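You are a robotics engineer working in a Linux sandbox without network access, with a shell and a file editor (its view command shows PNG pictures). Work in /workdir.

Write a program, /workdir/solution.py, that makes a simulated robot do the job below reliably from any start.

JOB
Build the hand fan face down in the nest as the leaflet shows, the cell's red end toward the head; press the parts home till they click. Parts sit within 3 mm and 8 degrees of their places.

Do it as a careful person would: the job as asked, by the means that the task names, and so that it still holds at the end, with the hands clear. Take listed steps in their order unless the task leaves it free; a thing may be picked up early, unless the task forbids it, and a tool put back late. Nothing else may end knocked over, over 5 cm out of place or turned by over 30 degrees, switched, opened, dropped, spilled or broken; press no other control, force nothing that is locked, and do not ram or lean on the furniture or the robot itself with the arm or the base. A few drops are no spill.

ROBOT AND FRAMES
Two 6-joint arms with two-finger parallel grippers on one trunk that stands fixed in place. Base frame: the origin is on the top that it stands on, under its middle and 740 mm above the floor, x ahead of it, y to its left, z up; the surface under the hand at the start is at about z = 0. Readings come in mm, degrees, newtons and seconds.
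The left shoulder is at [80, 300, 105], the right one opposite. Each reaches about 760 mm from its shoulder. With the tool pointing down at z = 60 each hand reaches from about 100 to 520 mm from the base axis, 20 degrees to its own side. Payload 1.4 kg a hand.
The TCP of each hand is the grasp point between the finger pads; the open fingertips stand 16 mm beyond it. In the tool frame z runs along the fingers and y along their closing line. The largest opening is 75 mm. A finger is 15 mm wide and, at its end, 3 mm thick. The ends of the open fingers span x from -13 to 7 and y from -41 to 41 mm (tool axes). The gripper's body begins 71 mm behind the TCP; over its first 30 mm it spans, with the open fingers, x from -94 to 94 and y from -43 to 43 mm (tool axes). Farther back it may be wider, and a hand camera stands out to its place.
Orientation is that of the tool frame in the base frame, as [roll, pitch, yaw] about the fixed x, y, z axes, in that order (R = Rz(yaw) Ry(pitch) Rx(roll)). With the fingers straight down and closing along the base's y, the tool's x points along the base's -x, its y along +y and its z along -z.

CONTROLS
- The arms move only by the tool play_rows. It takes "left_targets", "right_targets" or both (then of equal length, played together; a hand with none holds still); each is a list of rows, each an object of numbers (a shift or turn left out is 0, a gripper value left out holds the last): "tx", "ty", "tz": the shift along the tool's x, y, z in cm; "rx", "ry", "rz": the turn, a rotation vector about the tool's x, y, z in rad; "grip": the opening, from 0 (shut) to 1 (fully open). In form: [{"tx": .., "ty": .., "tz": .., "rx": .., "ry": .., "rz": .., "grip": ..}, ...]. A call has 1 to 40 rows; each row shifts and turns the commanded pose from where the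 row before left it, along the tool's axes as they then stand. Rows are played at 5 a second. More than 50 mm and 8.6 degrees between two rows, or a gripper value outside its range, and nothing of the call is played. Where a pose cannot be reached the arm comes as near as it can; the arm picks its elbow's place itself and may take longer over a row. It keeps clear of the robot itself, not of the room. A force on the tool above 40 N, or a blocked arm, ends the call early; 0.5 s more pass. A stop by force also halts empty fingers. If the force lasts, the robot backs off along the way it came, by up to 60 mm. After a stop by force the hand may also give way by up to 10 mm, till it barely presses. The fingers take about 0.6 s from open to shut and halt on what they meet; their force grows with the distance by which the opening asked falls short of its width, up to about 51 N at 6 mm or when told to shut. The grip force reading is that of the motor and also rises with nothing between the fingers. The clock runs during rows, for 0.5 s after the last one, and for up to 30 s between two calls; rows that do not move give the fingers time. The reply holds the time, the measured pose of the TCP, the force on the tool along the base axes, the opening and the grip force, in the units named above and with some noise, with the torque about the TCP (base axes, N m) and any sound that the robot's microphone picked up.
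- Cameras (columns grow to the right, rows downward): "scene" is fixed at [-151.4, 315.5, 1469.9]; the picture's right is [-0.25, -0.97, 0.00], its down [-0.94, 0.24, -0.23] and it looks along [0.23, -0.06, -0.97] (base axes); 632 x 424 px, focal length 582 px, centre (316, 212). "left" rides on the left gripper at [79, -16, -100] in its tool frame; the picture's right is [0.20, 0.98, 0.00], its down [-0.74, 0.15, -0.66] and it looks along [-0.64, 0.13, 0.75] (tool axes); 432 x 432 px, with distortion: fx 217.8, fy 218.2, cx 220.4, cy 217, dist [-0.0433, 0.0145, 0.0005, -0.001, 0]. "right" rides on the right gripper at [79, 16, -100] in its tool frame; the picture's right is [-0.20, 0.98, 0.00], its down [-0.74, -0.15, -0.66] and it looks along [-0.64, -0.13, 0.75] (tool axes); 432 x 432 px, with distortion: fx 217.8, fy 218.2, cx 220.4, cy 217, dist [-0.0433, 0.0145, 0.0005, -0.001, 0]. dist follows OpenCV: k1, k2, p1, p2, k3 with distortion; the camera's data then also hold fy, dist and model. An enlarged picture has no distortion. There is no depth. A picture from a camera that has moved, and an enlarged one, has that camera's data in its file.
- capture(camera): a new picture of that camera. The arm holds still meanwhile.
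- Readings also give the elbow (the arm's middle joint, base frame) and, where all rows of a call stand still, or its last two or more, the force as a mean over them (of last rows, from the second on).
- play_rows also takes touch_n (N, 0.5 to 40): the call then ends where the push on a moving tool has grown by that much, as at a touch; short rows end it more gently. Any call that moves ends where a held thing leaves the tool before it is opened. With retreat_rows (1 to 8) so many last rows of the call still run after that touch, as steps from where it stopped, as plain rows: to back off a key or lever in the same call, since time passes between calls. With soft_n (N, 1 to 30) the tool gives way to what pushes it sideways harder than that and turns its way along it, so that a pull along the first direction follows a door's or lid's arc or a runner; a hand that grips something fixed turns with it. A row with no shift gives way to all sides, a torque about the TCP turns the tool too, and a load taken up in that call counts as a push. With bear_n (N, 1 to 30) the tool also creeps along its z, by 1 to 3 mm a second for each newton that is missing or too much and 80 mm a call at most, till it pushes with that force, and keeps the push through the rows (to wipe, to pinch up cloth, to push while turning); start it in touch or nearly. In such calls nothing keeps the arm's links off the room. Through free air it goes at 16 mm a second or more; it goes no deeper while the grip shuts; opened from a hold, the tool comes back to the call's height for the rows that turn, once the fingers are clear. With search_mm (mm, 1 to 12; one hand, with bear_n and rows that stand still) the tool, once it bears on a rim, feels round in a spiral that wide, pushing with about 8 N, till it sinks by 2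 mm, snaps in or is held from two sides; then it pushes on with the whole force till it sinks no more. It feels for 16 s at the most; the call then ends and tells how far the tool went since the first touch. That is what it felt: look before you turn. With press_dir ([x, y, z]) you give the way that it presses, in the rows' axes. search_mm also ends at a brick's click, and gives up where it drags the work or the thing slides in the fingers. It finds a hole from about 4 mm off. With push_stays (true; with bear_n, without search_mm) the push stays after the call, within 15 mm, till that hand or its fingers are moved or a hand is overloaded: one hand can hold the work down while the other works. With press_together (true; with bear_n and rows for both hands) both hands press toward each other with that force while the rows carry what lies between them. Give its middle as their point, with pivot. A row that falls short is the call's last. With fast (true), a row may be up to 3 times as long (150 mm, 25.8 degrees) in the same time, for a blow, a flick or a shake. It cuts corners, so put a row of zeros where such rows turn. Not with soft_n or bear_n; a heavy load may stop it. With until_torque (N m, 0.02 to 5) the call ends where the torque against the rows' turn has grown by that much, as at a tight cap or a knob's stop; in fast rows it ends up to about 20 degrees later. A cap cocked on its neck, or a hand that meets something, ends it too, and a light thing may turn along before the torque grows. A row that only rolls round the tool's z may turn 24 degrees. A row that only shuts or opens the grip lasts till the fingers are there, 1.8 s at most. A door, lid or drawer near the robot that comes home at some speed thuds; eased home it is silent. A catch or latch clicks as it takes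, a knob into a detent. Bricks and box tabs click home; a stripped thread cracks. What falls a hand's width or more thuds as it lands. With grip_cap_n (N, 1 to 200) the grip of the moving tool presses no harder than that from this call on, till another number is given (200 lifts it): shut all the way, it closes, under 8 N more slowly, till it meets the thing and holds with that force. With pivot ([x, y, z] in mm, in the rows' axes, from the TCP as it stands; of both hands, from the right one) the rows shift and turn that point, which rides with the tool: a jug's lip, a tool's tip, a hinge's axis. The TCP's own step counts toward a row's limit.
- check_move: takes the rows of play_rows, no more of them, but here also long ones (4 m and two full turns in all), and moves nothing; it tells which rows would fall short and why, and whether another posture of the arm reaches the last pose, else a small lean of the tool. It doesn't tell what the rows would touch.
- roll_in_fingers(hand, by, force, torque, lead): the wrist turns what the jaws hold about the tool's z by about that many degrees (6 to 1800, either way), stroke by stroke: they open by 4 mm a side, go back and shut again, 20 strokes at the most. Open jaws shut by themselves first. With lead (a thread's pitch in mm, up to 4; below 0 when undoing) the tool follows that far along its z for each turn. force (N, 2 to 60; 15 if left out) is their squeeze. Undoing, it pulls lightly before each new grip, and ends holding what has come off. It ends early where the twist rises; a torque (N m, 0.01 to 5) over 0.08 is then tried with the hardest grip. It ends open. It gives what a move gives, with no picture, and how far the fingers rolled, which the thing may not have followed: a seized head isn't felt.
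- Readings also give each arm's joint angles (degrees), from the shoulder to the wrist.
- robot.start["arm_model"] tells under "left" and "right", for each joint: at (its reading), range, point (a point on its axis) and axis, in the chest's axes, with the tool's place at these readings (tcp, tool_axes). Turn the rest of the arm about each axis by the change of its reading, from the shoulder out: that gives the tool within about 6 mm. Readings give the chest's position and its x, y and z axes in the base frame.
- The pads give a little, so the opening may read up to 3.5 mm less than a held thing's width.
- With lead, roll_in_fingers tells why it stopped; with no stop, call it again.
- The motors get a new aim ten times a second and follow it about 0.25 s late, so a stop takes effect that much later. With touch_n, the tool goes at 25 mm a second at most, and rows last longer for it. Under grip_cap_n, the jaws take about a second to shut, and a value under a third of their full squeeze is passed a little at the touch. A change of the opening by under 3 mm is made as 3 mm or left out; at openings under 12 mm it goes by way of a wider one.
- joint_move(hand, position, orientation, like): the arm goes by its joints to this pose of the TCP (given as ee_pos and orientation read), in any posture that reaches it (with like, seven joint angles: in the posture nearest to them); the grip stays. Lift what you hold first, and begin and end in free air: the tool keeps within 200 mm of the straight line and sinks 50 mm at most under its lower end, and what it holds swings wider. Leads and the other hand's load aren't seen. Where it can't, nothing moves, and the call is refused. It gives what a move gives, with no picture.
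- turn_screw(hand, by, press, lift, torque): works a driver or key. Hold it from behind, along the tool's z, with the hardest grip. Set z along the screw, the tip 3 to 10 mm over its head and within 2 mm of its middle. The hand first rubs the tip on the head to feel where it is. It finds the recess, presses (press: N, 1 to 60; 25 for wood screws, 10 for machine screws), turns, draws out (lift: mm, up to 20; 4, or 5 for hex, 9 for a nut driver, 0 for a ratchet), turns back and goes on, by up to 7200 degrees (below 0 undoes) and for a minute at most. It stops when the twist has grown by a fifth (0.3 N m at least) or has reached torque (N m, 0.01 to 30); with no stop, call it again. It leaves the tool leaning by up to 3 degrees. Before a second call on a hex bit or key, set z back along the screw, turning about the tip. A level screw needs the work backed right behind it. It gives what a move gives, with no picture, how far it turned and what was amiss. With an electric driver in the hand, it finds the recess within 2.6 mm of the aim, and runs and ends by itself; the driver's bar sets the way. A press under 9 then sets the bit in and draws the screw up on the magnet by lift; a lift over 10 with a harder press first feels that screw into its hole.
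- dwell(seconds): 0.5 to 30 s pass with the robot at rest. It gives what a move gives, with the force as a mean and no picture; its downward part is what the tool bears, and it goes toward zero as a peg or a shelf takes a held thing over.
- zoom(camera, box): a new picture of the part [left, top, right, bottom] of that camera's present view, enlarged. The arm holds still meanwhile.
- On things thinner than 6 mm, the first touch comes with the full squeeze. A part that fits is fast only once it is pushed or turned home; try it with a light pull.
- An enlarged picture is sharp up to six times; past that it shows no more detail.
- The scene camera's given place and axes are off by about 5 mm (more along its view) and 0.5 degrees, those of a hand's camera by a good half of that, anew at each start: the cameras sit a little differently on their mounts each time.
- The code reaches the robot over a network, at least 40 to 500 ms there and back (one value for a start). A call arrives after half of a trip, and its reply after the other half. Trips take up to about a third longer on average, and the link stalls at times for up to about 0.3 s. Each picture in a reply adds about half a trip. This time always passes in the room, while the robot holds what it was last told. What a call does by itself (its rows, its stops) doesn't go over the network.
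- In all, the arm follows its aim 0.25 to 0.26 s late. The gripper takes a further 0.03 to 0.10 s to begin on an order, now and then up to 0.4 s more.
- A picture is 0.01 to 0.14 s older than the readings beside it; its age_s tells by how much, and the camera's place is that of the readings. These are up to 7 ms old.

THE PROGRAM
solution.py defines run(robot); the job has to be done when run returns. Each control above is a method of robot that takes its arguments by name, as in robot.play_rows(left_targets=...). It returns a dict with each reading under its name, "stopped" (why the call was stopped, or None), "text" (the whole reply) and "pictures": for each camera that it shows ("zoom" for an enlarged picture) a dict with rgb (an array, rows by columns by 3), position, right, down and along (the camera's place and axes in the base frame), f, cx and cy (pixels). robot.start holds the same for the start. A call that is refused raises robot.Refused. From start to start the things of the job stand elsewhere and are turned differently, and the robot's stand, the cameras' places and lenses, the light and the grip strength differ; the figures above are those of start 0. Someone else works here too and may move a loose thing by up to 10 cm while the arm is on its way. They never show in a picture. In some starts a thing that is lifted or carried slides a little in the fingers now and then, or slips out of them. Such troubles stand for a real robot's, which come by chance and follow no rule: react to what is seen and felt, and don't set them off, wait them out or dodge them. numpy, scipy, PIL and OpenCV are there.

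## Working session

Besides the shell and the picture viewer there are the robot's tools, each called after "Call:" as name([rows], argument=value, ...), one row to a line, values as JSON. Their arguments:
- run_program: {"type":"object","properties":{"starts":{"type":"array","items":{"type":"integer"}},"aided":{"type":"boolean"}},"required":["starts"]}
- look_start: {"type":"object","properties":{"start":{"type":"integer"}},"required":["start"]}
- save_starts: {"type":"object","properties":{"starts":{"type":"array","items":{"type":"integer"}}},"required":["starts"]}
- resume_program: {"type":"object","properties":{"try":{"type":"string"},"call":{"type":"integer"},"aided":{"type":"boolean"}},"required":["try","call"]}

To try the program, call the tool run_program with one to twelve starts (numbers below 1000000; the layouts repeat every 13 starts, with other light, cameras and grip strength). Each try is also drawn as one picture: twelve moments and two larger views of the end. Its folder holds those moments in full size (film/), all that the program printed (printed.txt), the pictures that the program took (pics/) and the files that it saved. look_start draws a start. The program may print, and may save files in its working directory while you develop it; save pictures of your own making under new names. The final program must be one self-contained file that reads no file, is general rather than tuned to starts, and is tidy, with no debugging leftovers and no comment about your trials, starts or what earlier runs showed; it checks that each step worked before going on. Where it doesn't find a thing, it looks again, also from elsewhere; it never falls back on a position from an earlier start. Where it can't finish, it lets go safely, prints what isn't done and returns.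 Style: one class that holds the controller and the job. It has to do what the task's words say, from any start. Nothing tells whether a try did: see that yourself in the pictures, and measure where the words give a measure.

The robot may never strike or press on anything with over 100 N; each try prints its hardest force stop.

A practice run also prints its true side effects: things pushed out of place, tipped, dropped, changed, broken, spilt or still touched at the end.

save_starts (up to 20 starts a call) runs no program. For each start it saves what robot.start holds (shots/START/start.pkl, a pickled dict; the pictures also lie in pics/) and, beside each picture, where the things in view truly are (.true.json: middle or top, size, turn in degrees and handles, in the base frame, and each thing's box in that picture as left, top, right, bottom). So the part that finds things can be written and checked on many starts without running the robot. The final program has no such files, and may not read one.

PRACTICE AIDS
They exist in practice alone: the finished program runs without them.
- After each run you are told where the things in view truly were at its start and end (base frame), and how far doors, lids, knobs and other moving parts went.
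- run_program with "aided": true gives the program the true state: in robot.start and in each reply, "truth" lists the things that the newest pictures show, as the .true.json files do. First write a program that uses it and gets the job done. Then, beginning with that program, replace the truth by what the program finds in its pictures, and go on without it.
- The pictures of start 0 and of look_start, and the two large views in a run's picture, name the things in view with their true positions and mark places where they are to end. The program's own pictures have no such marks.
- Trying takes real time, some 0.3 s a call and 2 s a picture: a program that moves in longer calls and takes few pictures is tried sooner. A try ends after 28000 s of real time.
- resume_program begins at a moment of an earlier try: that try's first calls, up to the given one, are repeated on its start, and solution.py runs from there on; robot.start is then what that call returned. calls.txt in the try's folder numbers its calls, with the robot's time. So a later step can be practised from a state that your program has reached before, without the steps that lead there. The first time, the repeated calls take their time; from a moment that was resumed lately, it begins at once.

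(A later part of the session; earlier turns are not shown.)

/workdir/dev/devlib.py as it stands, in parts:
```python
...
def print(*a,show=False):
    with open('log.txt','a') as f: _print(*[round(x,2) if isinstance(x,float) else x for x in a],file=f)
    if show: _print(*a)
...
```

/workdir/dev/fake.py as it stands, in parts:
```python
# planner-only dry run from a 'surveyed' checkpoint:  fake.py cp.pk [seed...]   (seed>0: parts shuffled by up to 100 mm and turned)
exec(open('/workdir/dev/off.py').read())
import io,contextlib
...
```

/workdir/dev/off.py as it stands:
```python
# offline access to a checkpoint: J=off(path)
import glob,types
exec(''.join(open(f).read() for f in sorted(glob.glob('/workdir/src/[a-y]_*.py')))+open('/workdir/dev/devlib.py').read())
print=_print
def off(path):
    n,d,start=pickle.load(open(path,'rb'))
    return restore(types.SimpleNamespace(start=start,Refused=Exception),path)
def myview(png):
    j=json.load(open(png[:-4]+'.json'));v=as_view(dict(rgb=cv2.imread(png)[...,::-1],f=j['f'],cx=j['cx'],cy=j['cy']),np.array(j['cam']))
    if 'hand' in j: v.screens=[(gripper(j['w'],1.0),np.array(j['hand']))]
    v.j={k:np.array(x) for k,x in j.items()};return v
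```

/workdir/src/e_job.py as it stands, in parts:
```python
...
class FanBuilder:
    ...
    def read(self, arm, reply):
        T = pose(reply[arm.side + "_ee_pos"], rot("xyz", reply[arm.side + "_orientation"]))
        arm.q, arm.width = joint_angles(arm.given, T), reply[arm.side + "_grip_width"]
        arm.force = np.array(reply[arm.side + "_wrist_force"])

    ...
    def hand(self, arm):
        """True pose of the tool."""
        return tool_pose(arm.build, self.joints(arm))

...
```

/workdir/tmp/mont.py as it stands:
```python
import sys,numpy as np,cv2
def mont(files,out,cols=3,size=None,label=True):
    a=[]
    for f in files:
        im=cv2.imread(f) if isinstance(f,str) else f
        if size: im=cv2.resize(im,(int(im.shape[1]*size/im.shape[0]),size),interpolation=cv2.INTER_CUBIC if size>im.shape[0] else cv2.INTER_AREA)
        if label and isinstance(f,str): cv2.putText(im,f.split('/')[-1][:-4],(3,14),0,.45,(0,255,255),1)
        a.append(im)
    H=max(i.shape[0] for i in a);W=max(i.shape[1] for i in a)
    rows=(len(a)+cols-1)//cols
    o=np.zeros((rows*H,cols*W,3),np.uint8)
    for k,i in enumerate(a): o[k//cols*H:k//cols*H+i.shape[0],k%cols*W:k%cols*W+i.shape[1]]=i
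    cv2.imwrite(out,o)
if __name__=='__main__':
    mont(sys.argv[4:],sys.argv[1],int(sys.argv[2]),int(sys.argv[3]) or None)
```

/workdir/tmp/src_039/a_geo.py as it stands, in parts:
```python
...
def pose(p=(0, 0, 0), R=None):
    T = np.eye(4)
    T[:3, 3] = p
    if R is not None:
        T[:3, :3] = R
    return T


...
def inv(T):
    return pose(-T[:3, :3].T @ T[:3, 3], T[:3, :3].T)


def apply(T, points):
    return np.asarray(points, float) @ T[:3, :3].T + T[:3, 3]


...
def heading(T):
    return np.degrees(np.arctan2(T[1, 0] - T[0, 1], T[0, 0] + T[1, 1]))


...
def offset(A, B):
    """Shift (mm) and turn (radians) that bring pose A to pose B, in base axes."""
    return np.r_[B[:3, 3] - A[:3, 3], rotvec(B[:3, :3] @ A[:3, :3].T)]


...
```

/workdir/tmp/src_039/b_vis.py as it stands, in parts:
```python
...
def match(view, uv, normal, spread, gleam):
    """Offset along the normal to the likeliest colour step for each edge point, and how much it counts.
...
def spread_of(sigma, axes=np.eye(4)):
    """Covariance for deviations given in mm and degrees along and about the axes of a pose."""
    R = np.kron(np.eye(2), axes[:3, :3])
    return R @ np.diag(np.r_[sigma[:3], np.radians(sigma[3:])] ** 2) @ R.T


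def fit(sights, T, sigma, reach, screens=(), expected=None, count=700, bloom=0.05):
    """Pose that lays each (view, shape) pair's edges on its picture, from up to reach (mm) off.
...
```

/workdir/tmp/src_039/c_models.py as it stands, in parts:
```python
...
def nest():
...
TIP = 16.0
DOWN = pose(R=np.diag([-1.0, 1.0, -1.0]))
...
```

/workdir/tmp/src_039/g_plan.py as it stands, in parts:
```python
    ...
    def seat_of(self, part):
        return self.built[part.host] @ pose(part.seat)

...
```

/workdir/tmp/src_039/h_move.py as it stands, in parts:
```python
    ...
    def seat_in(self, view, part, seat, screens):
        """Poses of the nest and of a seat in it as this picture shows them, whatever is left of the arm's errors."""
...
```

```bash
cd /workdir && cat > tmp/dips.py <<'E'
import sys,glob,re,collections
import numpy as np
rows=collections.defaultdict(list)
num=lambda s:[float(x) for x in re.findall(r'-?\d+\.?\d*(?:e-?\d+)?',s)]
for d in sorted(glob.glob(sys.argv[1])):
    part=None;last=None;cur=None
    for l in open(d+'/log.txt'):
        m=re.match(r'== checkpoint \d+ over (.*) t ',l)
        if m: part=m.group(1)
        if l.startswith('  start'): last=num(l)[3:6]
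        if l.startswith('  slid'): last=num(l)
        if l.startswith('  lowered'):
            v=num(l);cur=[d[-2:],last,v[:3],v[5],None,None];rows[part].append(cur)
        if l.startswith('  visual gap') and cur: cur[4]=num(l)[:3]
        if l.startswith('  placed') and cur and cur[5] is None: cur[5]=num(l)[:6]
f=lambda v:' '.join('%5.1f'%x for x in v) if v else '-'
for p in sys.argv[2:]:
    print(p)
    for r in rows[p]: print(' ',r[0],f(r[1]),'->',f(r[2]),'F%4.1f'%r[3],'| vis z%5.1f'%r[4][2],'| placed',f(r[5]))
E
python3 tmp/dips.py 'runs/039_*' 'cell clamp' cell 'driver board' 'wire loop' 'back shell' frame
```

```text
cell clamp
  26   0.1   0.2   1.2 ->   0.2   0.4   0.9 F 4.1 | vis z  0.8 | placed  -0.1   0.2   1.5  -0.9   1.1   1.9
  27   0.2   0.6   0.2 ->   0.3   0.7  -0.1 F 0.4 | vis z  0.1 | placed  -0.1  -0.1   0.9  -0.1   0.2   0.1
  28  -0.3   1.7   0.9 ->  -0.1   0.7   0.2 F 2.1 | vis z -0.2 | placed  -0.1  -0.1   1.6  -1.4   0.7  -0.2
  29   0.4  -0.2   1.3 ->   0.5  -0.3   0.7 F 4.7 | vis z -0.1 | placed  -0.1   0.0   1.5  -0.6  -0.0   1.7
  30  -1.0  -1.3   1.1 ->  -1.0  -0.9   0.7 F 1.4 | vis z  0.7 | placed   0.0  -0.0  -0.6  -2.2   0.8   0.5
  31  -0.2  -0.3   1.9 ->   0.2   0.7  -0.4 F 2.8 | vis z -0.9 | placed   0.2   0.2   1.6   0.4   0.4   1.0
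  32  -0.0   0.1   1.9 ->  -0.2  -0.2   0.7 F 3.8 | vis z  0.8 | placed   1.1  -0.3  -0.2  -3.8   0.7   0.5
  33  -1.2   1.2   0.1 ->  -1.2   1.3  -0.3 F 1.1 | vis z  0.2 | placed   0.2  -0.0   1.7  -0.8   0.6   0.8
  35   0.0   0.7   1.3 ->  -0.3   0.6  -0.6 F 3.9 | vis z -0.3 | placed   0.2   0.0   0.9  -0.4   0.6   0.4
  36  -0.3  -0.1   1.9 ->  -1.1  -0.6  -1.0 F 2.1 | vis z -0.7 | placed  -0.6  -4.0   0.5 -17.7   0.2  -0.7
  36  -0.9  -1.7   1.9 ->  -0.6  -1.8   1.8 F 4.1 | vis z  1.7 | placed   1.1  -2.0   0.3 -14.2   0.1   0.3
cell
  26   0.0  -0.3   5.5 ->  -1.0  -0.5   4.0 F 2.0 | vis z  4.1 | placed   0.1   0.1   3.3  -1.0   0.4  -0.5
  27  -0.2  -0.2   5.4 ->   0.5  -0.4   4.1 F 3.0 | vis z  4.1 | placed  -0.2   0.2   3.8   0.5  -0.3  -0.1
  28  -0.5  -0.1   5.8 ->  -0.4  -0.2   4.4 F 3.3 | vis z  4.4 | placed  -0.5   0.2   4.0   0.3  -1.9  -0.1
  29  -0.6   0.3  11.1 ->  -0.6   0.3  11.1 F 9.9 | vis z 11.6 | placed -
  29   0.5  -0.3   5.7 ->   0.4  -0.6   4.8 F 2.8 | vis z  4.7 | placed  -0.2  -0.1   4.2  -1.9  -0.9  -0.6
  30  -0.4  -0.1   5.4 ->  -0.5  -0.2   5.1 F 2.5 | vis z  4.5 | placed   0.0   0.0   4.9   0.0   0.2   0.5
  31  -0.4  -0.5   6.1 ->   0.2  -1.1   4.3 F 8.2 | vis z  4.1 | placed   0.1  -0.9   5.0 -10.0   1.6   0.4
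  31  -0.1  -0.4   5.0 ->  -0.2  -0.6   3.9 F 9.3 | vis z  3.5 | placed   0.6  -1.0   4.8 -10.3   1.6   0.1
  31  -0.6   0.1   5.2 ->  -0.3   0.1   4.8 F 1.3 | vis z  4.8 | placed   0.2   0.0   4.9   0.1   0.7   0.4
  32   0.1   0.4  11.9 ->   0.1   0.4  11.9 F 5.6 | vis z 10.2 | placed -
  32  -0.1  -0.6   6.6 ->  -0.5  -1.3   5.2 F 3.4 | vis z  3.5 | placed   0.0   0.1   3.9  -0.5   0.2   0.3
  33  -0.7  -0.1   5.3 ->  -0.9  -0.4   4.4 F 3.2 | vis z  4.5 | placed   0.1   0.0   4.4  -0.1   0.4   0.3
  35  -0.1  -0.3   5.5 ->  -0.8  -0.4   4.7 F 2.2 | vis z  4.4 | placed   0.1   0.0   4.5   0.0   0.3   0.2
  36   0.5   0.0   6.2 ->   0.3  -0.3   4.3 F 4.0 | vis z  4.4 | placed   0.1   0.1   3.8  -0.1   0.5  -0.1
driver board
  26  -0.5  -0.8   1.1 ->  -0.2  -0.6   0.8 F 6.2 | vis z  1.0 | placed  -0.2  -0.2  -0.0   1.4  -1.3   0.2
  27   1.0   0.0   1.1 ->   0.2   0.0   0.9 F 4.8 | vis z  0.8 | placed  -0.3  -0.2   1.0   0.7   0.1  -0.1
  28  -0.2  -0.5   1.9 ->  -0.4  -0.7   2.0 F 4.0 | vis z  1.9 | placed -
  28   0.2   1.1   3.9 ->   0.1   0.9   3.9 F10.9 | vis z  4.5 | placed -
  28   0.2   0.2   2.5 ->   0.1   0.7   2.0 F 6.8 | vis z  2.2 | placed -
  28   0.5   0.6   5.1 ->   0.5   0.6   5.1 F 9.2 | vis z  5.3 | placed -
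  28   0.2   0.2   2.9 ->   0.3   0.0   2.9 F 9.2 | vis z  3.0 | placed -
  28   0.7   0.2   5.9 ->   0.7   0.2   5.9 F12.9 | vis z  6.0 | placed -
  28   0.2   0.3   5.1 ->   0.2   0.3   5.1 F12.1 | vis z  5.4 | placed -
  28   1.1   0.1   1.2 ->   0.6   0.0   0.7 F 3.2 | vis z  1.1 | placed   0.2  -0.1   0.0   1.2   0.6   0.4
  29  -0.1  -1.0   1.3 ->  -0.4  -1.1   0.8 F 4.8 | vis z  0.1 | placed  -0.1  -0.2   0.4   0.1  -0.0  -0.9
  30   0.7   0.6   2.8 ->   0.6   0.6   2.5 F 5.3 | vis z  2.9 | placed -
  30   1.7   0.4   3.0 ->   2.0   0.8   2.6 F 7.6 | vis z  3.4 | placed -
  30   0.5  -0.2   2.4 ->   0.1  -0.0   1.5 F 5.4 | vis z  1.5 | placed  -0.3   0.0  -0.1   1.0   1.1   1.3
  31  -0.5  -0.1   1.2 ->  -0.5  -0.1   1.0 F 3.5 | vis z  1.4 | placed  -0.2   0.0  -0.1   1.3   0.4  -0.3
  32   0.3   0.1   2.7 ->  -0.4   0.3   2.6 F 7.3 | vis z  3.1 | placed -
  32  -0.1  -0.3   1.6 ->   0.2  -0.2   1.1 F 4.1 | vis z  1.4 | placed  -0.2  -0.0   0.1   0.7   1.2   0.5
  33  -1.0  -0.0   1.4 ->  -1.0   0.0   1.1 F 4.7 | vis z  0.9 | placed  -0.2   0.0  -0.1   1.1   0.7  -0.3
  35  -0.1  -0.0   1.4 ->  -0.1  -0.1   1.3 F 4.4 | vis z  1.6 | placed  -0.0  -0.1   0.0   1.3  -1.4  -1.2
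  36  -0.5  -0.7   1.5 ->  -0.6  -0.5   1.4 F 4.6 | vis z  1.3 | placed  -0.3  -0.2   0.2   0.6  -1.4   0.6
wire loop
  26  -0.2  -0.8   2.6 ->  -0.3  -2.1   2.4 F 7.9 | vis z  1.3 | placed   0.1   0.0   0.8   0.7  -0.8   0.0
  27   0.1  -1.2   2.3 ->   0.0  -4.7   2.2 F 7.3 | vis z  0.7 | placed  -0.3   0.1   0.8   2.9  -1.4  -4.1
  28   0.2  -1.6   2.6 ->   0.3  -4.6   1.5 F 8.5 | vis z -0.9 | placed  -0.2  -0.1  -1.3   1.4   0.7   2.8
  29  -0.3  -0.2   2.6 ->  -0.3  -1.1   2.2 F 9.2 | vis z  1.9 | placed   0.3   0.0   1.3   3.3  -0.9   0.5
  30   0.0   0.2   3.1 ->   0.2  -0.4   2.5 F 7.3 | vis z  1.9 | placed   1.3   0.3  -0.6   0.6  -0.5   0.4
  31   0.1  -0.5   2.5 ->  -0.3  -1.2   1.4 F 7.9 | vis z  1.1 | placed  -0.3  -0.1   0.2   1.4  -2.5  -1.5
  32  -0.8  -0.7   1.9 ->  -0.5  -0.7   1.6 F 4.6 | vis z  2.3 | placed   0.1   0.1   2.1   2.1  -1.2   0.8
  33  -0.7  -0.1   2.1 ->  -0.7  -0.6   1.8 F 5.3 | vis z  1.8 | placed  -0.2  -0.0   0.7   0.8   0.4  -0.7
  33  -0.0  -0.2   3.3 ->   0.2  -3.4   1.9 F 7.2 | vis z  1.6 | placed   0.5   0.0  -2.2  -0.5   0.5  -1.0
  35   0.6   0.4   2.4 ->   0.2   0.3   1.3 F 5.4 | vis z  1.7 | placed   0.3   0.1   1.7   0.8   0.1   1.2
  36  -0.8  -0.4   1.8 ->  -0.3  -0.9   1.5 F 5.4 | vis z  1.4 | placed  -0.1  -0.0   0.5   0.2   0.3  -0.4
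back shell
  29   0.6  -0.8   0.4 ->   0.7  -0.8   0.4 F 0.4 | vis z  0.5 | placed  -0.1  -0.1   1.3   0.4  -0.0  -0.7
  30  -0.4   1.1   3.5 ->  -0.6   0.8  -1.1 F 1.8 | vis z -1.4 | placed   0.1  -0.5   1.5   1.3   0.2  -0.1
  31  -0.3   0.3   0.6 ->  -0.3   0.4   0.6 F-0.4 | vis z  0.3 | placed   0.2  -0.1   1.2   0.5   0.3   0.1
  32  -0.2  -0.4   1.9 ->  -0.3  -0.8   0.4 F 0.6 | vis z  0.4 | placed  -0.1  -0.1   1.0   0.9  -0.1  -0.4
  35   0.2  -0.4   2.4 ->  -0.5  -0.2   0.6 F 2.0 | vis z  0.7 | placed   0.0  -0.1   1.2   1.4  -0.1  -0.3
  36  -0.7  -0.4   2.9 ->  -0.4  -1.1   0.2 F 0.7 | vis z  0.3 | placed  -0.1  -0.1   1.5  -0.1  -0.0  -0.5
frame
  26  -1.3  -0.8   2.0 ->  -1.8  -0.6   0.2 F 3.6 | vis z  0.2 | placed  -0.1  -0.0   1.1  -0.0  -0.7   0.0
  27   0.6  -1.0   0.9 ->   0.6  -1.0   0.5 F 1.2 | vis z  0.6 | placed   0.0   0.2   1.2   0.5  -0.1   0.2
  28  -0.1   0.1   1.7 ->  -0.1  -0.2  -0.1 F 2.9 | vis z -0.1 | placed  -0.1  -0.0   1.2   0.4  -0.8   0.3
  29   0.6  -1.0   0.2 ->   1.0  -1.1  -0.7 F 2.0 | vis z -0.1 | placed   0.3   0.4   0.7   0.3   0.7  -0.0
  30  -0.8  -0.0   0.9 ->  -0.6  -0.3   0.1 F 1.6 | vis z  0.1 | placed  -0.0   0.5   1.2   0.2  -0.5  -0.3
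  31   0.0  -1.0   0.7 ->   0.1  -0.9   0.1 F 2.3 | vis z  0.3 | placed  -0.1   0.4   1.4   0.2  -1.0   0.1
  32  -0.8  -0.7  -0.0 ->  -0.7  -0.6  -0.1 F 3.0 | vis z  0.5 | placed   0.1   0.2   1.1  -0.0  -0.8   0.1
  33  -0.9  -0.9   0.8 ->  -0.4  -1.1   0.6 F 2.0 | vis z  0.7 | placed  -0.1   0.3   1.4   0.0  -0.7   0.2
  35  -0.1  -1.0   1.1 ->  -0.2  -0.6   1.0 F 2.1 | vis z  0.8 | placed   0.1  -0.1   0.8   0.3  -0.3  -0.1
  36   0.2  -0.2   2.1 ->  -0.1  -0.2   0.5 F 4.0 | vis z  0.5 | placed   0.1   0.2   1.1   0.1  -0.2   0.1
```

```bash
cd /workdir && sed -n '/plan driver board/,/built driver board/p' runs/039_start28/log.txt | grep -v -e settle -e '  nest' | cut -c1-200 | head -70; ls runs/039_start28/ov | grep board
```

```text
plan driver board left direct 0.95 0
  sight [ 0.78  0.68 -0.29 -0.25  0.02 -0.14] 0.59 r 164.39 free z -0.91
  grip 10.8 11.6 off [ 0.17 -0.12  1.06] [ 0.44 -0.36  2.2 ]
  in hand [-0.22  0.01  0.05  0.01 -1.4   0.05] 0.5 45.25 0.52 47.92 
== checkpoint 421 over driver board t 1052 cpu 82
  in hand [ 0.02 -0.03  0.02 -0.04 -0.12  0.16] 0.56 54.84 0.67 73.27 
  work [-0.08  0.03 -0.02 -0.   -0.01  0.02] 0.61
  in hand [ 0.03  0.05  0.02  0.   -0.06 -0.06] 0.57 58.34 0.61 64.46 
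  work [-0.11  0.01 -0.05 -0.   -0.01  0.02] 0.61
  start [0.31 0.31 8.38] dipped [-0.68 -0.84  5.52]
  start [0.31 0.57 4.98] dipped [-0.24 -0.54  1.95]
  lowered [-0.38 -0.68  2.02] [-1.2  0.3  4. ]
  work [ 0.02  0.01 -0.01 -0.   -0.01 -0.01] 0.57
  visual gap [-1.5   0.04  1.92] encoder [-1.16  0.44  1.89] yaw 0.4 0.56
  in hand [-0.   -0.01  0.01 -0.02  0.04  0.07] 0.61 63.74 0.57 56.89 
  work [-0.04  0.04  0.   -0.   -0.01 -0.02] 0.6
  start [0.12 0.3  8.2 ] dipped [ 0.15 -0.84  2.91]
  start [-0.59  1.02  5.53] dipped [-1.03  1.04  4.29]
  slid [0.22 1.12 3.94]
  lowered [0.1  0.89 3.93] [-0.8  0.5 10.9]
  work [ 0.04  0.02 -0.01 -0.   -0.01 -0.04] 0.56
  visual gap [0.23 1.28 4.53] encoder [0.28 0.1  4.21] yaw -0.2 0.57
  in hand [-0.02  0.01 -0.01 -0.01  0.1  -0.03] 0.62 65.62 0.63 67.09 
  work [-0.05 -0.   -0.01 -0.   -0.   -0.1 ] 0.6
  start [1.42 1.27 9.08] dipped [ 0.59 -0.28  4.28]
  start [-0.04  1.3   5.24] dipped [-0.13  0.27  3.04]
  slid [0.22 0.22 2.48]
  lowered [0.06 0.72 2.04] [-0.2  0.5  6.8]
  work [ 0.05  0.   -0.01 -0.   -0.   -0.06] 0.56
  visual gap [-1.71  0.11  2.23] encoder [0.12 0.17 2.21] yaw -0.1 0.59
  in hand [-0.04  0.04 -0.03 -0.01  0.05 -0.02] 0.58 59.1 0.55 53.53 
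  work [-0.07  0.05 -0.01 -0.   -0.01 -0.01] 0.6
  start [0.23 0.38 8.14] dipped [0.27 0.16 5.78]
  start [0.16 0.47 5.48] dipped [0.18 0.41 5.22]
  slid [0.49 0.57 5.1 ]
  lowered [0.49 0.57 5.1 ] [0.5 1.6 9.2]
  work [-0.19 -0.03 -0.02 -0.   -0.01 -0.2 ] 0.55
  visual gap [0.87 0.54 5.34] encoder [-0.52 -0.43  5.17] yaw 0.3 0.58
  in hand [ 0.03 -0.06  0.04  0.01  0.   -0.12] 0.58 59.94 0.59 60.9 
  work [-0.27  0.01 -0.02  0.   -0.01 -0.19] 0.57
  start [0.19 0.23 8.16] dipped [-0.11 -1.1   3.4 ]
  start [0.68 0.66 7.75] dipped [ 0.1  -0.26  3.84]
  start [0.35 0.24 4.88] dipped [0.42 0.   4.36]
  slid [0.13 0.2  3.22]
  slid [0.22 0.23 2.9 ]
  lowered [0.29 0.01 2.91] [ 0.6 -0.7  9.2]
  work [-0.09 -0.   -0.02 -0.   -0.   -0.07] 0.53
  visual gap [-2.11  0.33  3.03] encoder [-1.13 -0.35  2.76] yaw -0.3 0.59
  in hand [-0.02 -0.05  0.01  0.    0.07  0.  ] 0.59 61.11 0.55 52.36 
  work [ 0.05  0.2   0.04  0.    0.   -0.5 ] 0.48
  start [0.25 0.75 8.74] dipped [-0.05  0.25  6.67]
  start [-0.05  0.25  6.67] dipped [-0.09  0.11  6.55]
  start [0.01 0.34 6.28] dipped [0.66 0.   6.03]
  slid [0.69 0.18 5.94]
  lowered [0.69 0.18 5.94] [ 0.6  1.2 12.9]
  work [-0.33 -0.   -0.05  0.   -0.   -0.08] 0.52
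  visual gap [-0.38  0.85  6.  ] encoder [-1.56 -0.28  5.46] yaw -0.4 0.59
  in hand [-0.08 -0.19 -0.    0.17 -0.1  -0.46] 0.6 62.42 0.62 66.79 
plan driver board left direct 0.85 0
  sight [-0.54  1.21 -0.42  0.15  0.02 -0.97] 0.63 r 259.7 free z -0.37
  grip 10.9 11.6 off [-0.46 -0.1  -0.02] [-0.45  0.01 -0.64]
  in hand [-1.57  0.1  -0.13  0.26 -1.74  0.17] 0.58 52.36 0.52 44.68 
== checkpoint 553 over driver board t 1308 cpu 97
  in hand [ 0.01  0.05 -0.01  0.    0.02  0.1 ] 0.63 60.5 0.63 60.88 
  work [ 0.04  0.01 -0.01 -0.   -0.01 -0.04] 0.58
  in hand [-0.01  0.   -0.01  0.01 -0.04 -0.04] 0.63 60.92 0.6 60.04 
  work [ 0.03  0.02 -0.01 -0.   -0.   -0.02] 0.56
  start [ 1.59 -0.25  7.9 ] dipped [ 0.74 -0.98  5.78]
  start [ 0.79 -0.1   5.68] dipped [0.33 0.02 5.37]
  slid [0.19 0.26 5.07]
0422_hover_driver_board.jpg
0424_hover_driver_board.jpg
0438_lowered_driver_board.jpg
0441_hover_driver_board.jpg
0453_lowered_driver_board.jpg
0456_hover_driver_board.jpg
0475_lowered_driver_board.jpg
0478_hover_driver_board.jpg
0492_lowered_driver_board.jpg
0495_hover_driver_board.jpg
0514_lowered_driver_board.jpg
0517_hover_driver_board.jpg
0533_lowered_driver_board.jpg
0554_hover_driver_board.jpg
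0556_hover_driver_board.jpg
0574_lowered_driver_board.jpg
0577_hover_driver_board.jpg
0587_lowered_driver_board.jpg
0593_placed_driver_board.jpg
```

```bash
cd /workdir/runs/039_start28 && python3 ../../tmp/mont.py /workdir/tmp/m.png 3 520 my/0424_hover_driver_board.png my/0438_lowered_driver_board.png my/0492_lowered_driver_board.png my/0533_lowered_driver_board.png my/0587_lowered_driver_board.png my/0593_placed_driver_board.png
```

```text
(no output)
```

View /workdir/tmp/m.png

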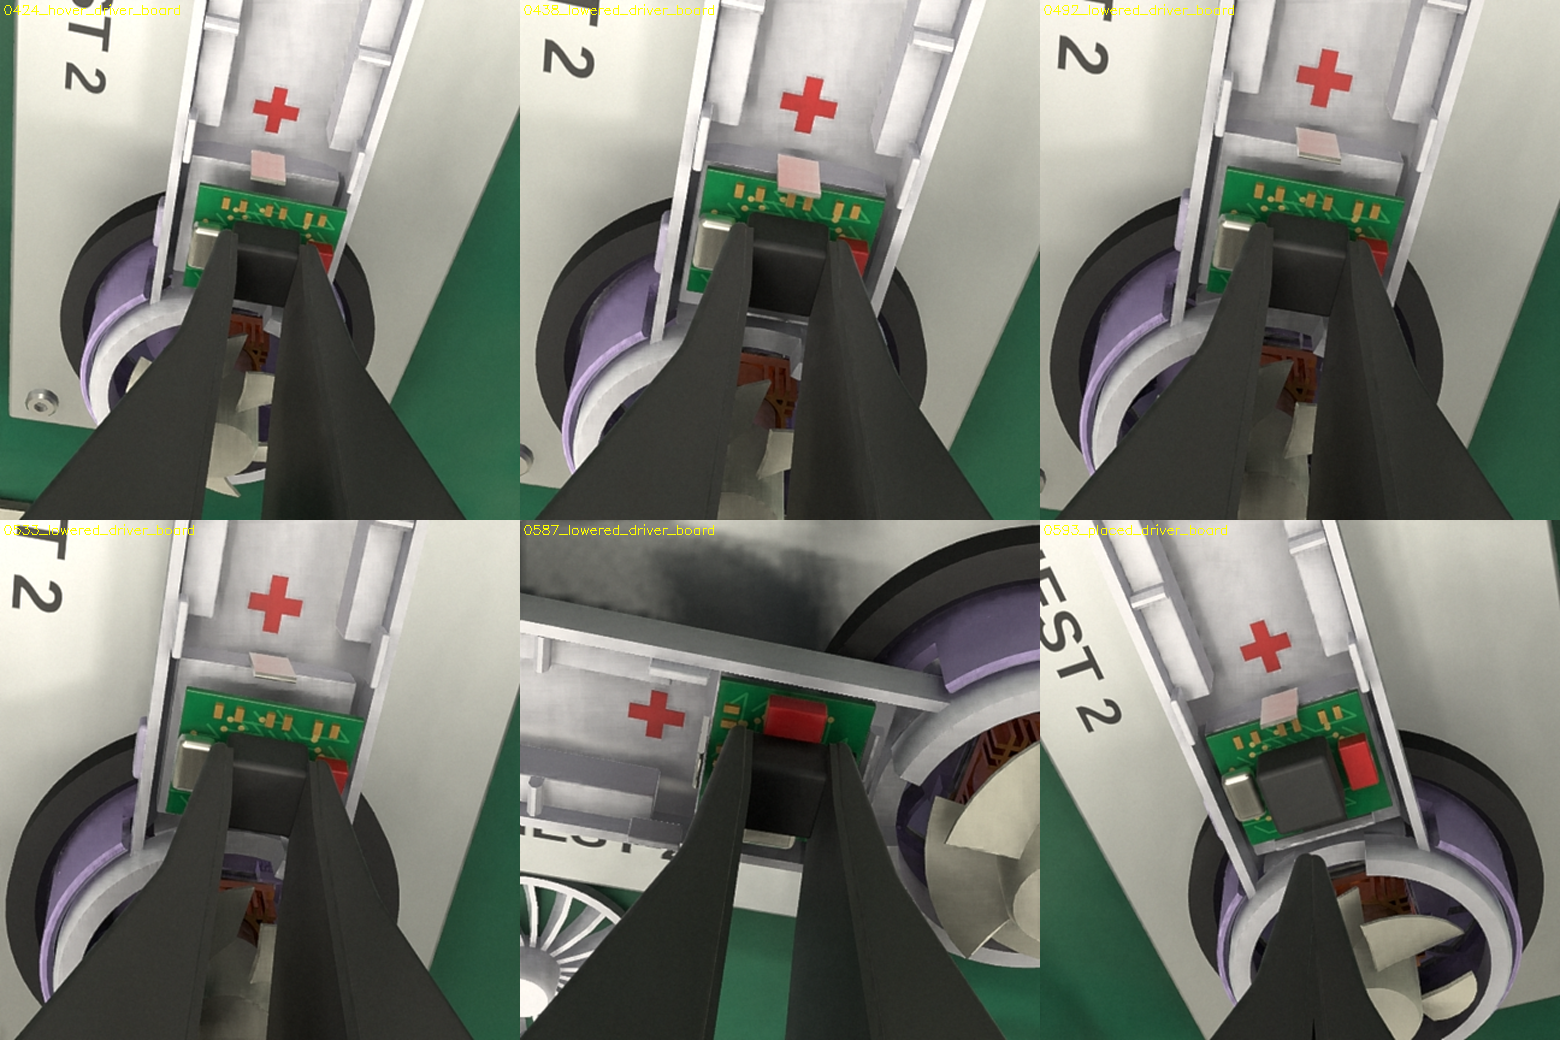

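```bash
cd /workdir && cat > tmp/lowfit.py <<'E'
import sys;exec(open('/workdir/dev/off.py').read())
name=sys.argv[2]
for d in sorted(glob.glob(sys.argv[1])):
    pngs=sorted(glob.glob(d+'/my/*_lowered_%s.png'%name.replace(' ','_')))
    if not pngs: continue
    J=off(sorted(glob.glob(d+'/cp_*over_%s.pk'%name.replace(' ','_')))[0]);part=J.things[name]
    import builtins;pr=print;print=lambda *a,**k:None
    for p in pngs:
        v=myview(p);P=v.j['part'];hand=v.j['hand']
        s0=J.seat_of(part);s0=max((s0@S for S in part.turns),key=lambda s:np.trace((J.nest@s)[:3,:3].T@P[:3,:3]))
        nest2,seat2=J.seat_in(v,part,s0,[(part.shape,P)])
        f=fit([(v,part.shape)],P,spread_of((.5,.3,.7,1,3,1),hand),.6,[(J.assembly,nest2)],bloom=.1)
        F=pose(seat2[:3,3],nest2[:3,:3])
        o=inv(F)@f.T;t=offset(inv(F)@seat2,o)*[1,1,1,57,57,57]
        pr(d[-2:],p.split('/')[-1][:4],t.round(1),'met %.2f'%f.met,'hand yaw %4d'%heading(inv(nest2)@hand@DOWN),'tip',apply(inv(F)@hand,[0,0,TIP]).round(1))
    print=pr
E
python3 tmp/lowfit.py 'runs/03[69]_*' 'driver board'
```

```text
15 0544 [ 0.2 -1.6  1.   0.6  0.3  0.3] met 0.58 hand yaw   90 tip [ 0.2 -1.2  6.6]
16 0445 [-0.8  2.3  2.3  0.3  1.8 -0. ] met 0.65 hand yaw -179 tip [-1.2  2.2  6.9]
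16 0518 [ 1.3 -0.4  2.1  0.   0.9  0.2] met 0.59 hand yaw -179 tip [ 0.8 -0.5  6.2]
17 0596 [-0.1  0.   0.6  1.1 -0.4 -0.4] met 0.54 hand yaw   89 tip [ 0.  -0.9  5.6]
18 0413 [ 0.9  0.1  6.1  0.2 -0.1  0.1] met 0.49 hand yaw   90 tip [-0.3  2.6  7.4]
18 0429 [ 1.  -2.7  7.2 -0.1  0.1 -0.3] met 0.39 hand yaw   89 tip [-1.3  4.1  6.1]
18 0445 [ 1.  -2.2  7.   0.1 -0.2 -0.3] met 0.39 hand yaw   89 tip [-1.3  4.6  6. ]
18 0461 [ 1.2 -0.8  7.2 -0.1  0.4 -0. ] met 0.39 hand yaw   89 tip [-1.2  5.9  6.1]
18 0477 [ 1.1 -0.5  7.1 -0.4  0.1  0.2] met 0.39 hand yaw   90 tip [-1.3  6.3  6.1]
18 0487 [ 1.1 -0.8  6.9 -0.2 -0.2  0.2] met 0.39 hand yaw   90 tip [-1.3  5.9  5.9]
18 0519 [-0.5  0.7  2.3  0.  -0.   0.4] met 0.59 hand yaw    1 tip [-1.4  0.6  6.1]
19 0378 [ 0.1 -0.8  0.9 -1.5  0.2 -0.3] met 0.58 hand yaw   90 tip [ 0.1 -2.4  6.2]
20 0449 [ 2.5  1.4  2.2  0.  -1.7  0.1] met 0.65 hand yaw    0 tip [3.6 1.3 6. ]
20 0526 [ 0.5 -0.3  1.1 -0.1 -0.1  0.2] met 0.63 hand yaw    0 tip [ 1.4 -0.3  5.4]
26 0421 [-0.2 -1.4  1.  -1.5  0.5  0.2] met 0.62 hand yaw   90 tip [-0.1 -2.7  6.1]
27 0467 [ 0.1 -0.5  0.8 -0.9 -0.9 -0.1] met 0.58 hand yaw -179 tip [ 0.5 -0.5  3.6]
28 0438 [-0.  -1.4  1.9 -1.1  0.7  0.5] met 0.56 hand yaw   90 tip [ 0.  -1.1  8.1]
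28 0453 [-1.2  0.7  4.5 -3.   1.5 -0.2] met 0.58 hand yaw   90 tip [-1.1  1.1 10.5]
28 0475 [-0.  -1.4  2.3 -6.   2.  -0.1] met 0.60 hand yaw   90 tip [ 0.1 -0.7  8.5]
28 0492 [-0.4  1.6  5.1 -7.4  2.4  0.3] met 0.58 hand yaw   90 tip [-0.2  2.4 11.3]
28 0514 [ -0.2  -1.5   3.3 -10.3   3.6  -0.3] met 0.60 hand yaw   90 tip [ 0.1 -0.3  9.4]
28 0533 [ -0.4   1.    5.9 -11.2   4.3  -0.4] met 0.60 hand yaw   89 tip [-0.1  2.2 11.9]
28 0574 [ 0.2 -1.7  5.4 -0.7 -0.3  0.4] met 0.64 hand yaw    0 tip [-1.1 -1.7  8.9]
28 0587 [-0.2 -0.8  1.2 -1.5  0.5  0.3] met 0.58 hand yaw    0 tip [-1.4 -0.8  4.7]
29 0437 [-0.5 -0.9  0.1 -1.3 -0.7 -0.3] met 0.66 hand yaw  179 tip [-0.5 -0.8  3.4]
30 0447 [0.9 1.4 3.  1.4 0.5 0.1] met 0.58 hand yaw   90 tip [0.5 1.3 7.6]
30 0465 [ 1.2  2.3  3.3 -0.8  1.4 -0.3] met 0.59 hand yaw   89 tip [1.1 2.4 8.1]
30 0488 [-0.3 -1.1  1.6 -4.2  3.  -0.3] met 0.54 hand yaw   90 tip [-0.1 -0.7  6.4]
31 0441 [-0.4 -0.8  1.3 -2.7  0.6 -0.3] met 0.60 hand yaw   90 tip [-0.4 -1.3  6.2]
32 0366 [-1.5  0.9  3.2  1.1  0.3  0. ] met 0.58 hand yaw   89 tip [-1.6  0.7  8. ]
32 0386 [-0.3 -1.2  1.4 -1.6  1.2 -0.3] met 0.54 hand yaw   89 tip [-0.4 -1.1  6.4]
33 0450 [-0.2 -0.9  1.  -0.2 -0.  -0.3] met 0.63 hand yaw   89 tip [-0.4 -0.7  6.2]
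35 0404 [-0.  -1.   1.6  0.4  0.1 -0.1] met 0.59 hand yaw   89 tip [-0.2 -1.5  6.5]
36 0410 [-0.3 -1.   1.3  0.9  0.9  0.2] met 0.59 hand yaw   90 tip [-0.2 -0.5  6.5]
```

```bash
cd /workdir && python3 tmp/lowfit.py 'runs/03[69]_*' 'cell'; echo; python3 tmp/lowfit.py 'runs/03[69]_*' 'cell clamp'; echo;  python3 tmp/lowfit.py 'runs/03[69]_*' 'wire loop'
```

```text
15 0604 [-0.1  0.7  4.8  0.1  0.2 -0.2] met 0.68 hand yaw   89 tip [ 0.1 -0.1 11. ]
16 0554 [ 0.5 -0.8 10.4 -0.3  0.  -0.2] met 0.71 hand yaw   89 tip [ 0.4  1.3 16.8]
16 0563 [ 0.6 -0.7 10.5  0.   0.  -0.2] met 0.70 hand yaw   89 tip [ 0.4  1.3 16.9]
16 0572 [-0.3 -1.7 10.4 -0.1 -0.3  0.1] met 0.71 hand yaw   89 tip [-0.5  0.4 16.8]
16 0589 [ 0.3  0.8  4.8 -0.1 -0.3 -0.1] met 0.69 hand yaw   89 tip [ 0.1  2.9 11.2]
17 0663 [-0.2  0.6  4.6 -0.1  0.3  0.3] met 0.68 hand yaw   90 tip [ 0.  -1.8 11.3]
19 0425 [-0.3  0.   5.1  2.5  0.3 -0.2] met 0.67 hand yaw   89 tip [-0.2 -0.8 14.7]
20 0576 [ 1.5 -1.  10.6 -0.2 -0.3 -0.1] met 0.61 hand yaw   90 tip [ 1.7  0.6 18.1]
20 0592 [-0.7 -0.6 11.1  0.1  0.2 -0.1] met 0.66 hand yaw   90 tip [-0.5  1.2 18.4]
20 0608 [ 0.4 -2.3 10.4 -0.5  0.1 -0.3] met 0.65 hand yaw   90 tip [ 0.5 -0.5 17.8]
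20 0626 [-0.3  0.6  4.8 -0.2  0.1  0.1] met 0.64 hand yaw   90 tip [-0.1  2.4 12.2]
26 0469 [ 0.  -0.1  4.1 -3.3  1.2 -0.2] met 0.73 hand yaw   89 tip [ 0.3 -0.  10.9]
27 0520 [ 0.3  1.3  4.  -1.7 -1.2  0.1] met 0.72 hand yaw   90 tip [ 0.1  1.7 11.4]
28 0660 [-0.5  0.1  4.4 -2.   0.9  0.5] met 0.70 hand yaw   90 tip [-0.3  1.7 11.4]
29 0487 [-0.   1.4 11.5 -1.4 -0.9 -0.5] met 0.69 hand yaw   89 tip [-0.1  3.8 17.8]
29 0509 [ 0.4 -0.3  4.8 -4.6 -2.6 -0.3] met 0.70 hand yaw   89 tip [ 0.1  2.4 10.9]
30 0548 [-0.4  0.3  4.5 -1.8  1.   0.4] met 0.66 hand yaw   90 tip [-0.1  2.4 11.3]
31 0512 [-0.3 -1.7  4.5 -5.8  1.3 -0.1] met 0.50 hand yaw   90 tip [ 0.   0.7 11.3]
31 0601 [ 0.1  0.   3.7 -5.2  1.3 -0.4] met 0.49 hand yaw   89 tip [ 0.5  0.8 11.3]
31 0679 [-0.1  0.6  4.9 -1.4  0.9  0.2] met 0.68 hand yaw   90 tip [ 0.1  2.  12.2]
32 0430 [-0.2  0.6 11.5  0.6  1.  -0.1] met 0.68 hand yaw   90 tip [ 0.  -0.  21.5]
32 0452 [-0.4 -0.8  4.6 -2.   1.5 -0.2] met 0.67 hand yaw   90 tip [-0.1 -0.9 14.6]
33 0498 [-0.3  0.2  4.5 -1.8  1.5  0.2] met 0.69 hand yaw   90 tip [-0.1 -0.7 10.7]
35 0471 [-0.4  0.2  4.4 -1.9  0.9  0.1] met 0.70 hand yaw   90 tip [-0.1  1.4 10.8]
36 0471 [-0.2 -0.   4.4 -2.   0.8 -0.2] met 0.69 hand yaw   89 tip [ 0.1 -0.5 11.6]

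15 0638 [-0.3  0.5  0.8 -1.1 -0.  -0.5] met 0.72 hand yaw   88 tip [-0.1  0.8  3.4]
16 0627 [ 0.6  1.  -0.5 -0.9 -0.4 -0.3] met 0.74 hand yaw   90 tip [0.1 1.1 4.2]
17 0727 [-0.6  2.5 -1.2  1.   0.2 -0.5] met 0.73 hand yaw   89 tip [-0.1  0.8  3.2]
19 0465 [-0.9  0.6 -0.2 -0.4  0.4 -0. ] met 0.72 hand yaw   89 tip [-0.4 -1.8  4.5]
20 0683 [-0.4  2.  -0.8 -0.4 -0.   0.3] met 0.72 hand yaw   90 tip [0.  1.7 4. ]
26 0531 [ 0.1  0.9  0.8 -1.5  0.5  0. ] met 0.69 hand yaw   90 tip [0.4 1.5 3.2]
27 0580 [ 0.4  2.1  0.  -0.5 -0.2 -0.2] met 0.78 hand yaw   90 tip [0.1 0.7 2.6]
28 0699 [-0.3  1.1 -0.1 -0.7 -0.1  0.2] met 0.73 hand yaw   89 tip [-0.1  0.3  3.8]
29 0545 [ 0.1  0.5 -0.1 -0.9 -1.2  0.1] met 0.72 hand yaw   89 tip [-0.1  2.2  4.9]
30 0613 [-1.  -0.3  0.7  0.   0.3  0.3] met 0.71 hand yaw   90 tip [-0.5 -0.1  5.1]
31 0740 [-0.6  1.5 -0.9 -0.3  0.5  0.4] met 0.73 hand yaw   90 tip [-0.3  1.2  3.5]
32 0489 [ 0.3 -0.4  0.8 -1.   0.6 -0.2] met 0.71 hand yaw   89 tip [ 0.7 -0.   5.2]
33 0565 [-0.7  1.2  0.3 -0.9  0.2 -0.1] met 0.69 hand yaw   90 tip [-0.4  1.8  4.1]
35 0507 [-0.4  0.9 -0.3 -1.2  0.3  0.5] met 0.71 hand yaw   90 tip [-0.1  2.   3.9]
36 0505 [-0.7 -1.4 -0.5 -1.5  1.  -0. ] met 0.73 hand yaw   88 tip [-0.  -3.5  4.1]
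36 0537 [-0.1 -2.3  1.8 -1.   1.4  0.4] met 0.62 hand yaw   90 tip [ 0.3 -0.8  7.6]

15 0679 [-0.1 -3.8  4.2 -0.8 -0.   0.1] met 0.43 hand yaw   93 tip [-1.  -1.3  0.2]
15 0694 [ 0.1  0.4  5.7  0.1 -0.1  0.5] met 0.42 hand yaw   93 tip [-0.9  3.   1.8]
15 0703 [ 0.4 -3.   4.1 -0.3  0.1 -0.4] met 0.43 hand yaw   92 tip [-0.6 -0.4  0.1]
15 0719 [-0.3  0.5  5.1  0.2 -0.1 -0.1] met 0.40 hand yaw   93 tip [-1.3  3.   1.1]
15 0735 [-0.1  0.2  5.4  0.8 -0.   0.1] met 0.44 hand yaw   93 tip [-1.1  2.7  1.4]
15 0751 [-0.1  0.1  5.7  0.3  0.3 -0.1] met 0.43 hand yaw   93 tip [-1.1  2.6  1.8]
15 0768 [ -3.8 -34.9  -2.8  -7.7   1.7   0. ] met 0.28 hand yaw   92 tip [ -4.9 -34.   -7.6]
15 0799 [-1.6  0.3 -1.3  0.9  0.9  1.5] met 0.35 hand yaw   90 tip [-0.3 -3.8  6.3]
15 0879 [ 1.  -0.5  1.8 -0.8  0.1 -0.4] met 0.08 hand yaw   89 tip [ 0.8 -0.2  2.2]
16 0683 [ 0.3  0.3  1.1 -0.4 -0.9 -1. ] met 0.47 hand yaw   89 tip [0.1 2.1 1.3]
17 0771 [-0.3  0.4  1.6 -0.2  0.2  0. ] met 0.41 hand yaw   90 tip [-0.3  1.   1.8]
19 0504 [-3.5 -2.4 -8.1  0.   1.1 -0.4] met 0.20 hand yaw   90 tip [-2.2 -5.6  0.9]
20 0722 [-1.   0.3 -1.4  0.3  0.1 -0.2] met 0.52 hand yaw   90 tip [-0.7  0.1  0.3]
26 0571 [-0.7 -2.7  2.4 -3.6  1.3  0.1] met 0.28 hand yaw   90 tip [-0.7 -2.6  1.5]
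27 0621 [ 0.1 -5.1  2.4 -2.1 -0.8 -0.2] met 0.33 hand yaw   89 tip [ 0.2 -3.9  1.8]
28 0743 [-0.1 -6.7  1.2 -3.4  1.4 -0.3] met 0.28 hand yaw   90 tip [-0.3 -6.  -1.5]
29 0588 [-0.1 -0.6  2.  -3.4 -2.  -0.8] met 0.42 hand yaw   89 tip [-0.1  1.7  2.1]
30 0685 [ 0.4 -1.   1.9 -0.8  1.3  0.5] met 0.40 hand yaw   89 tip [0.2 0.2 1.9]
31 0785 [-0.2 -1.4  1.2 -1.3  0.9  0.5] met 0.36 hand yaw   90 tip [-0.4 -0.5  1.3]
32 0559 [-0.2 -0.3  2.3 -1.1  1.3  0.4] met 0.35 hand yaw   89 tip [-0.4  0.8  2.6]
33 0599 [-0.9 -1.   2.2 -0.3  0.5  0.3] met 0.27 hand yaw   90 tip [-1.1 -1.   1.9]
33 0673 [ 0.7 -3.1  2.6 -3.7  1.  -1. ] met 0.31 hand yaw   90 tip [ 0.3 -2.9  1.9]
35 0541 [ 0.  -0.   1.7 -0.6  0.3  0.1] met 0.33 hand yaw   90 tip [-0.3  2.5  2.4]
36 0607 [-0.3 -0.8  1.5 -1.1  0.7  0. ] met 0.29 hand yaw   90 tip [-0.4  0.4  1.8]
```

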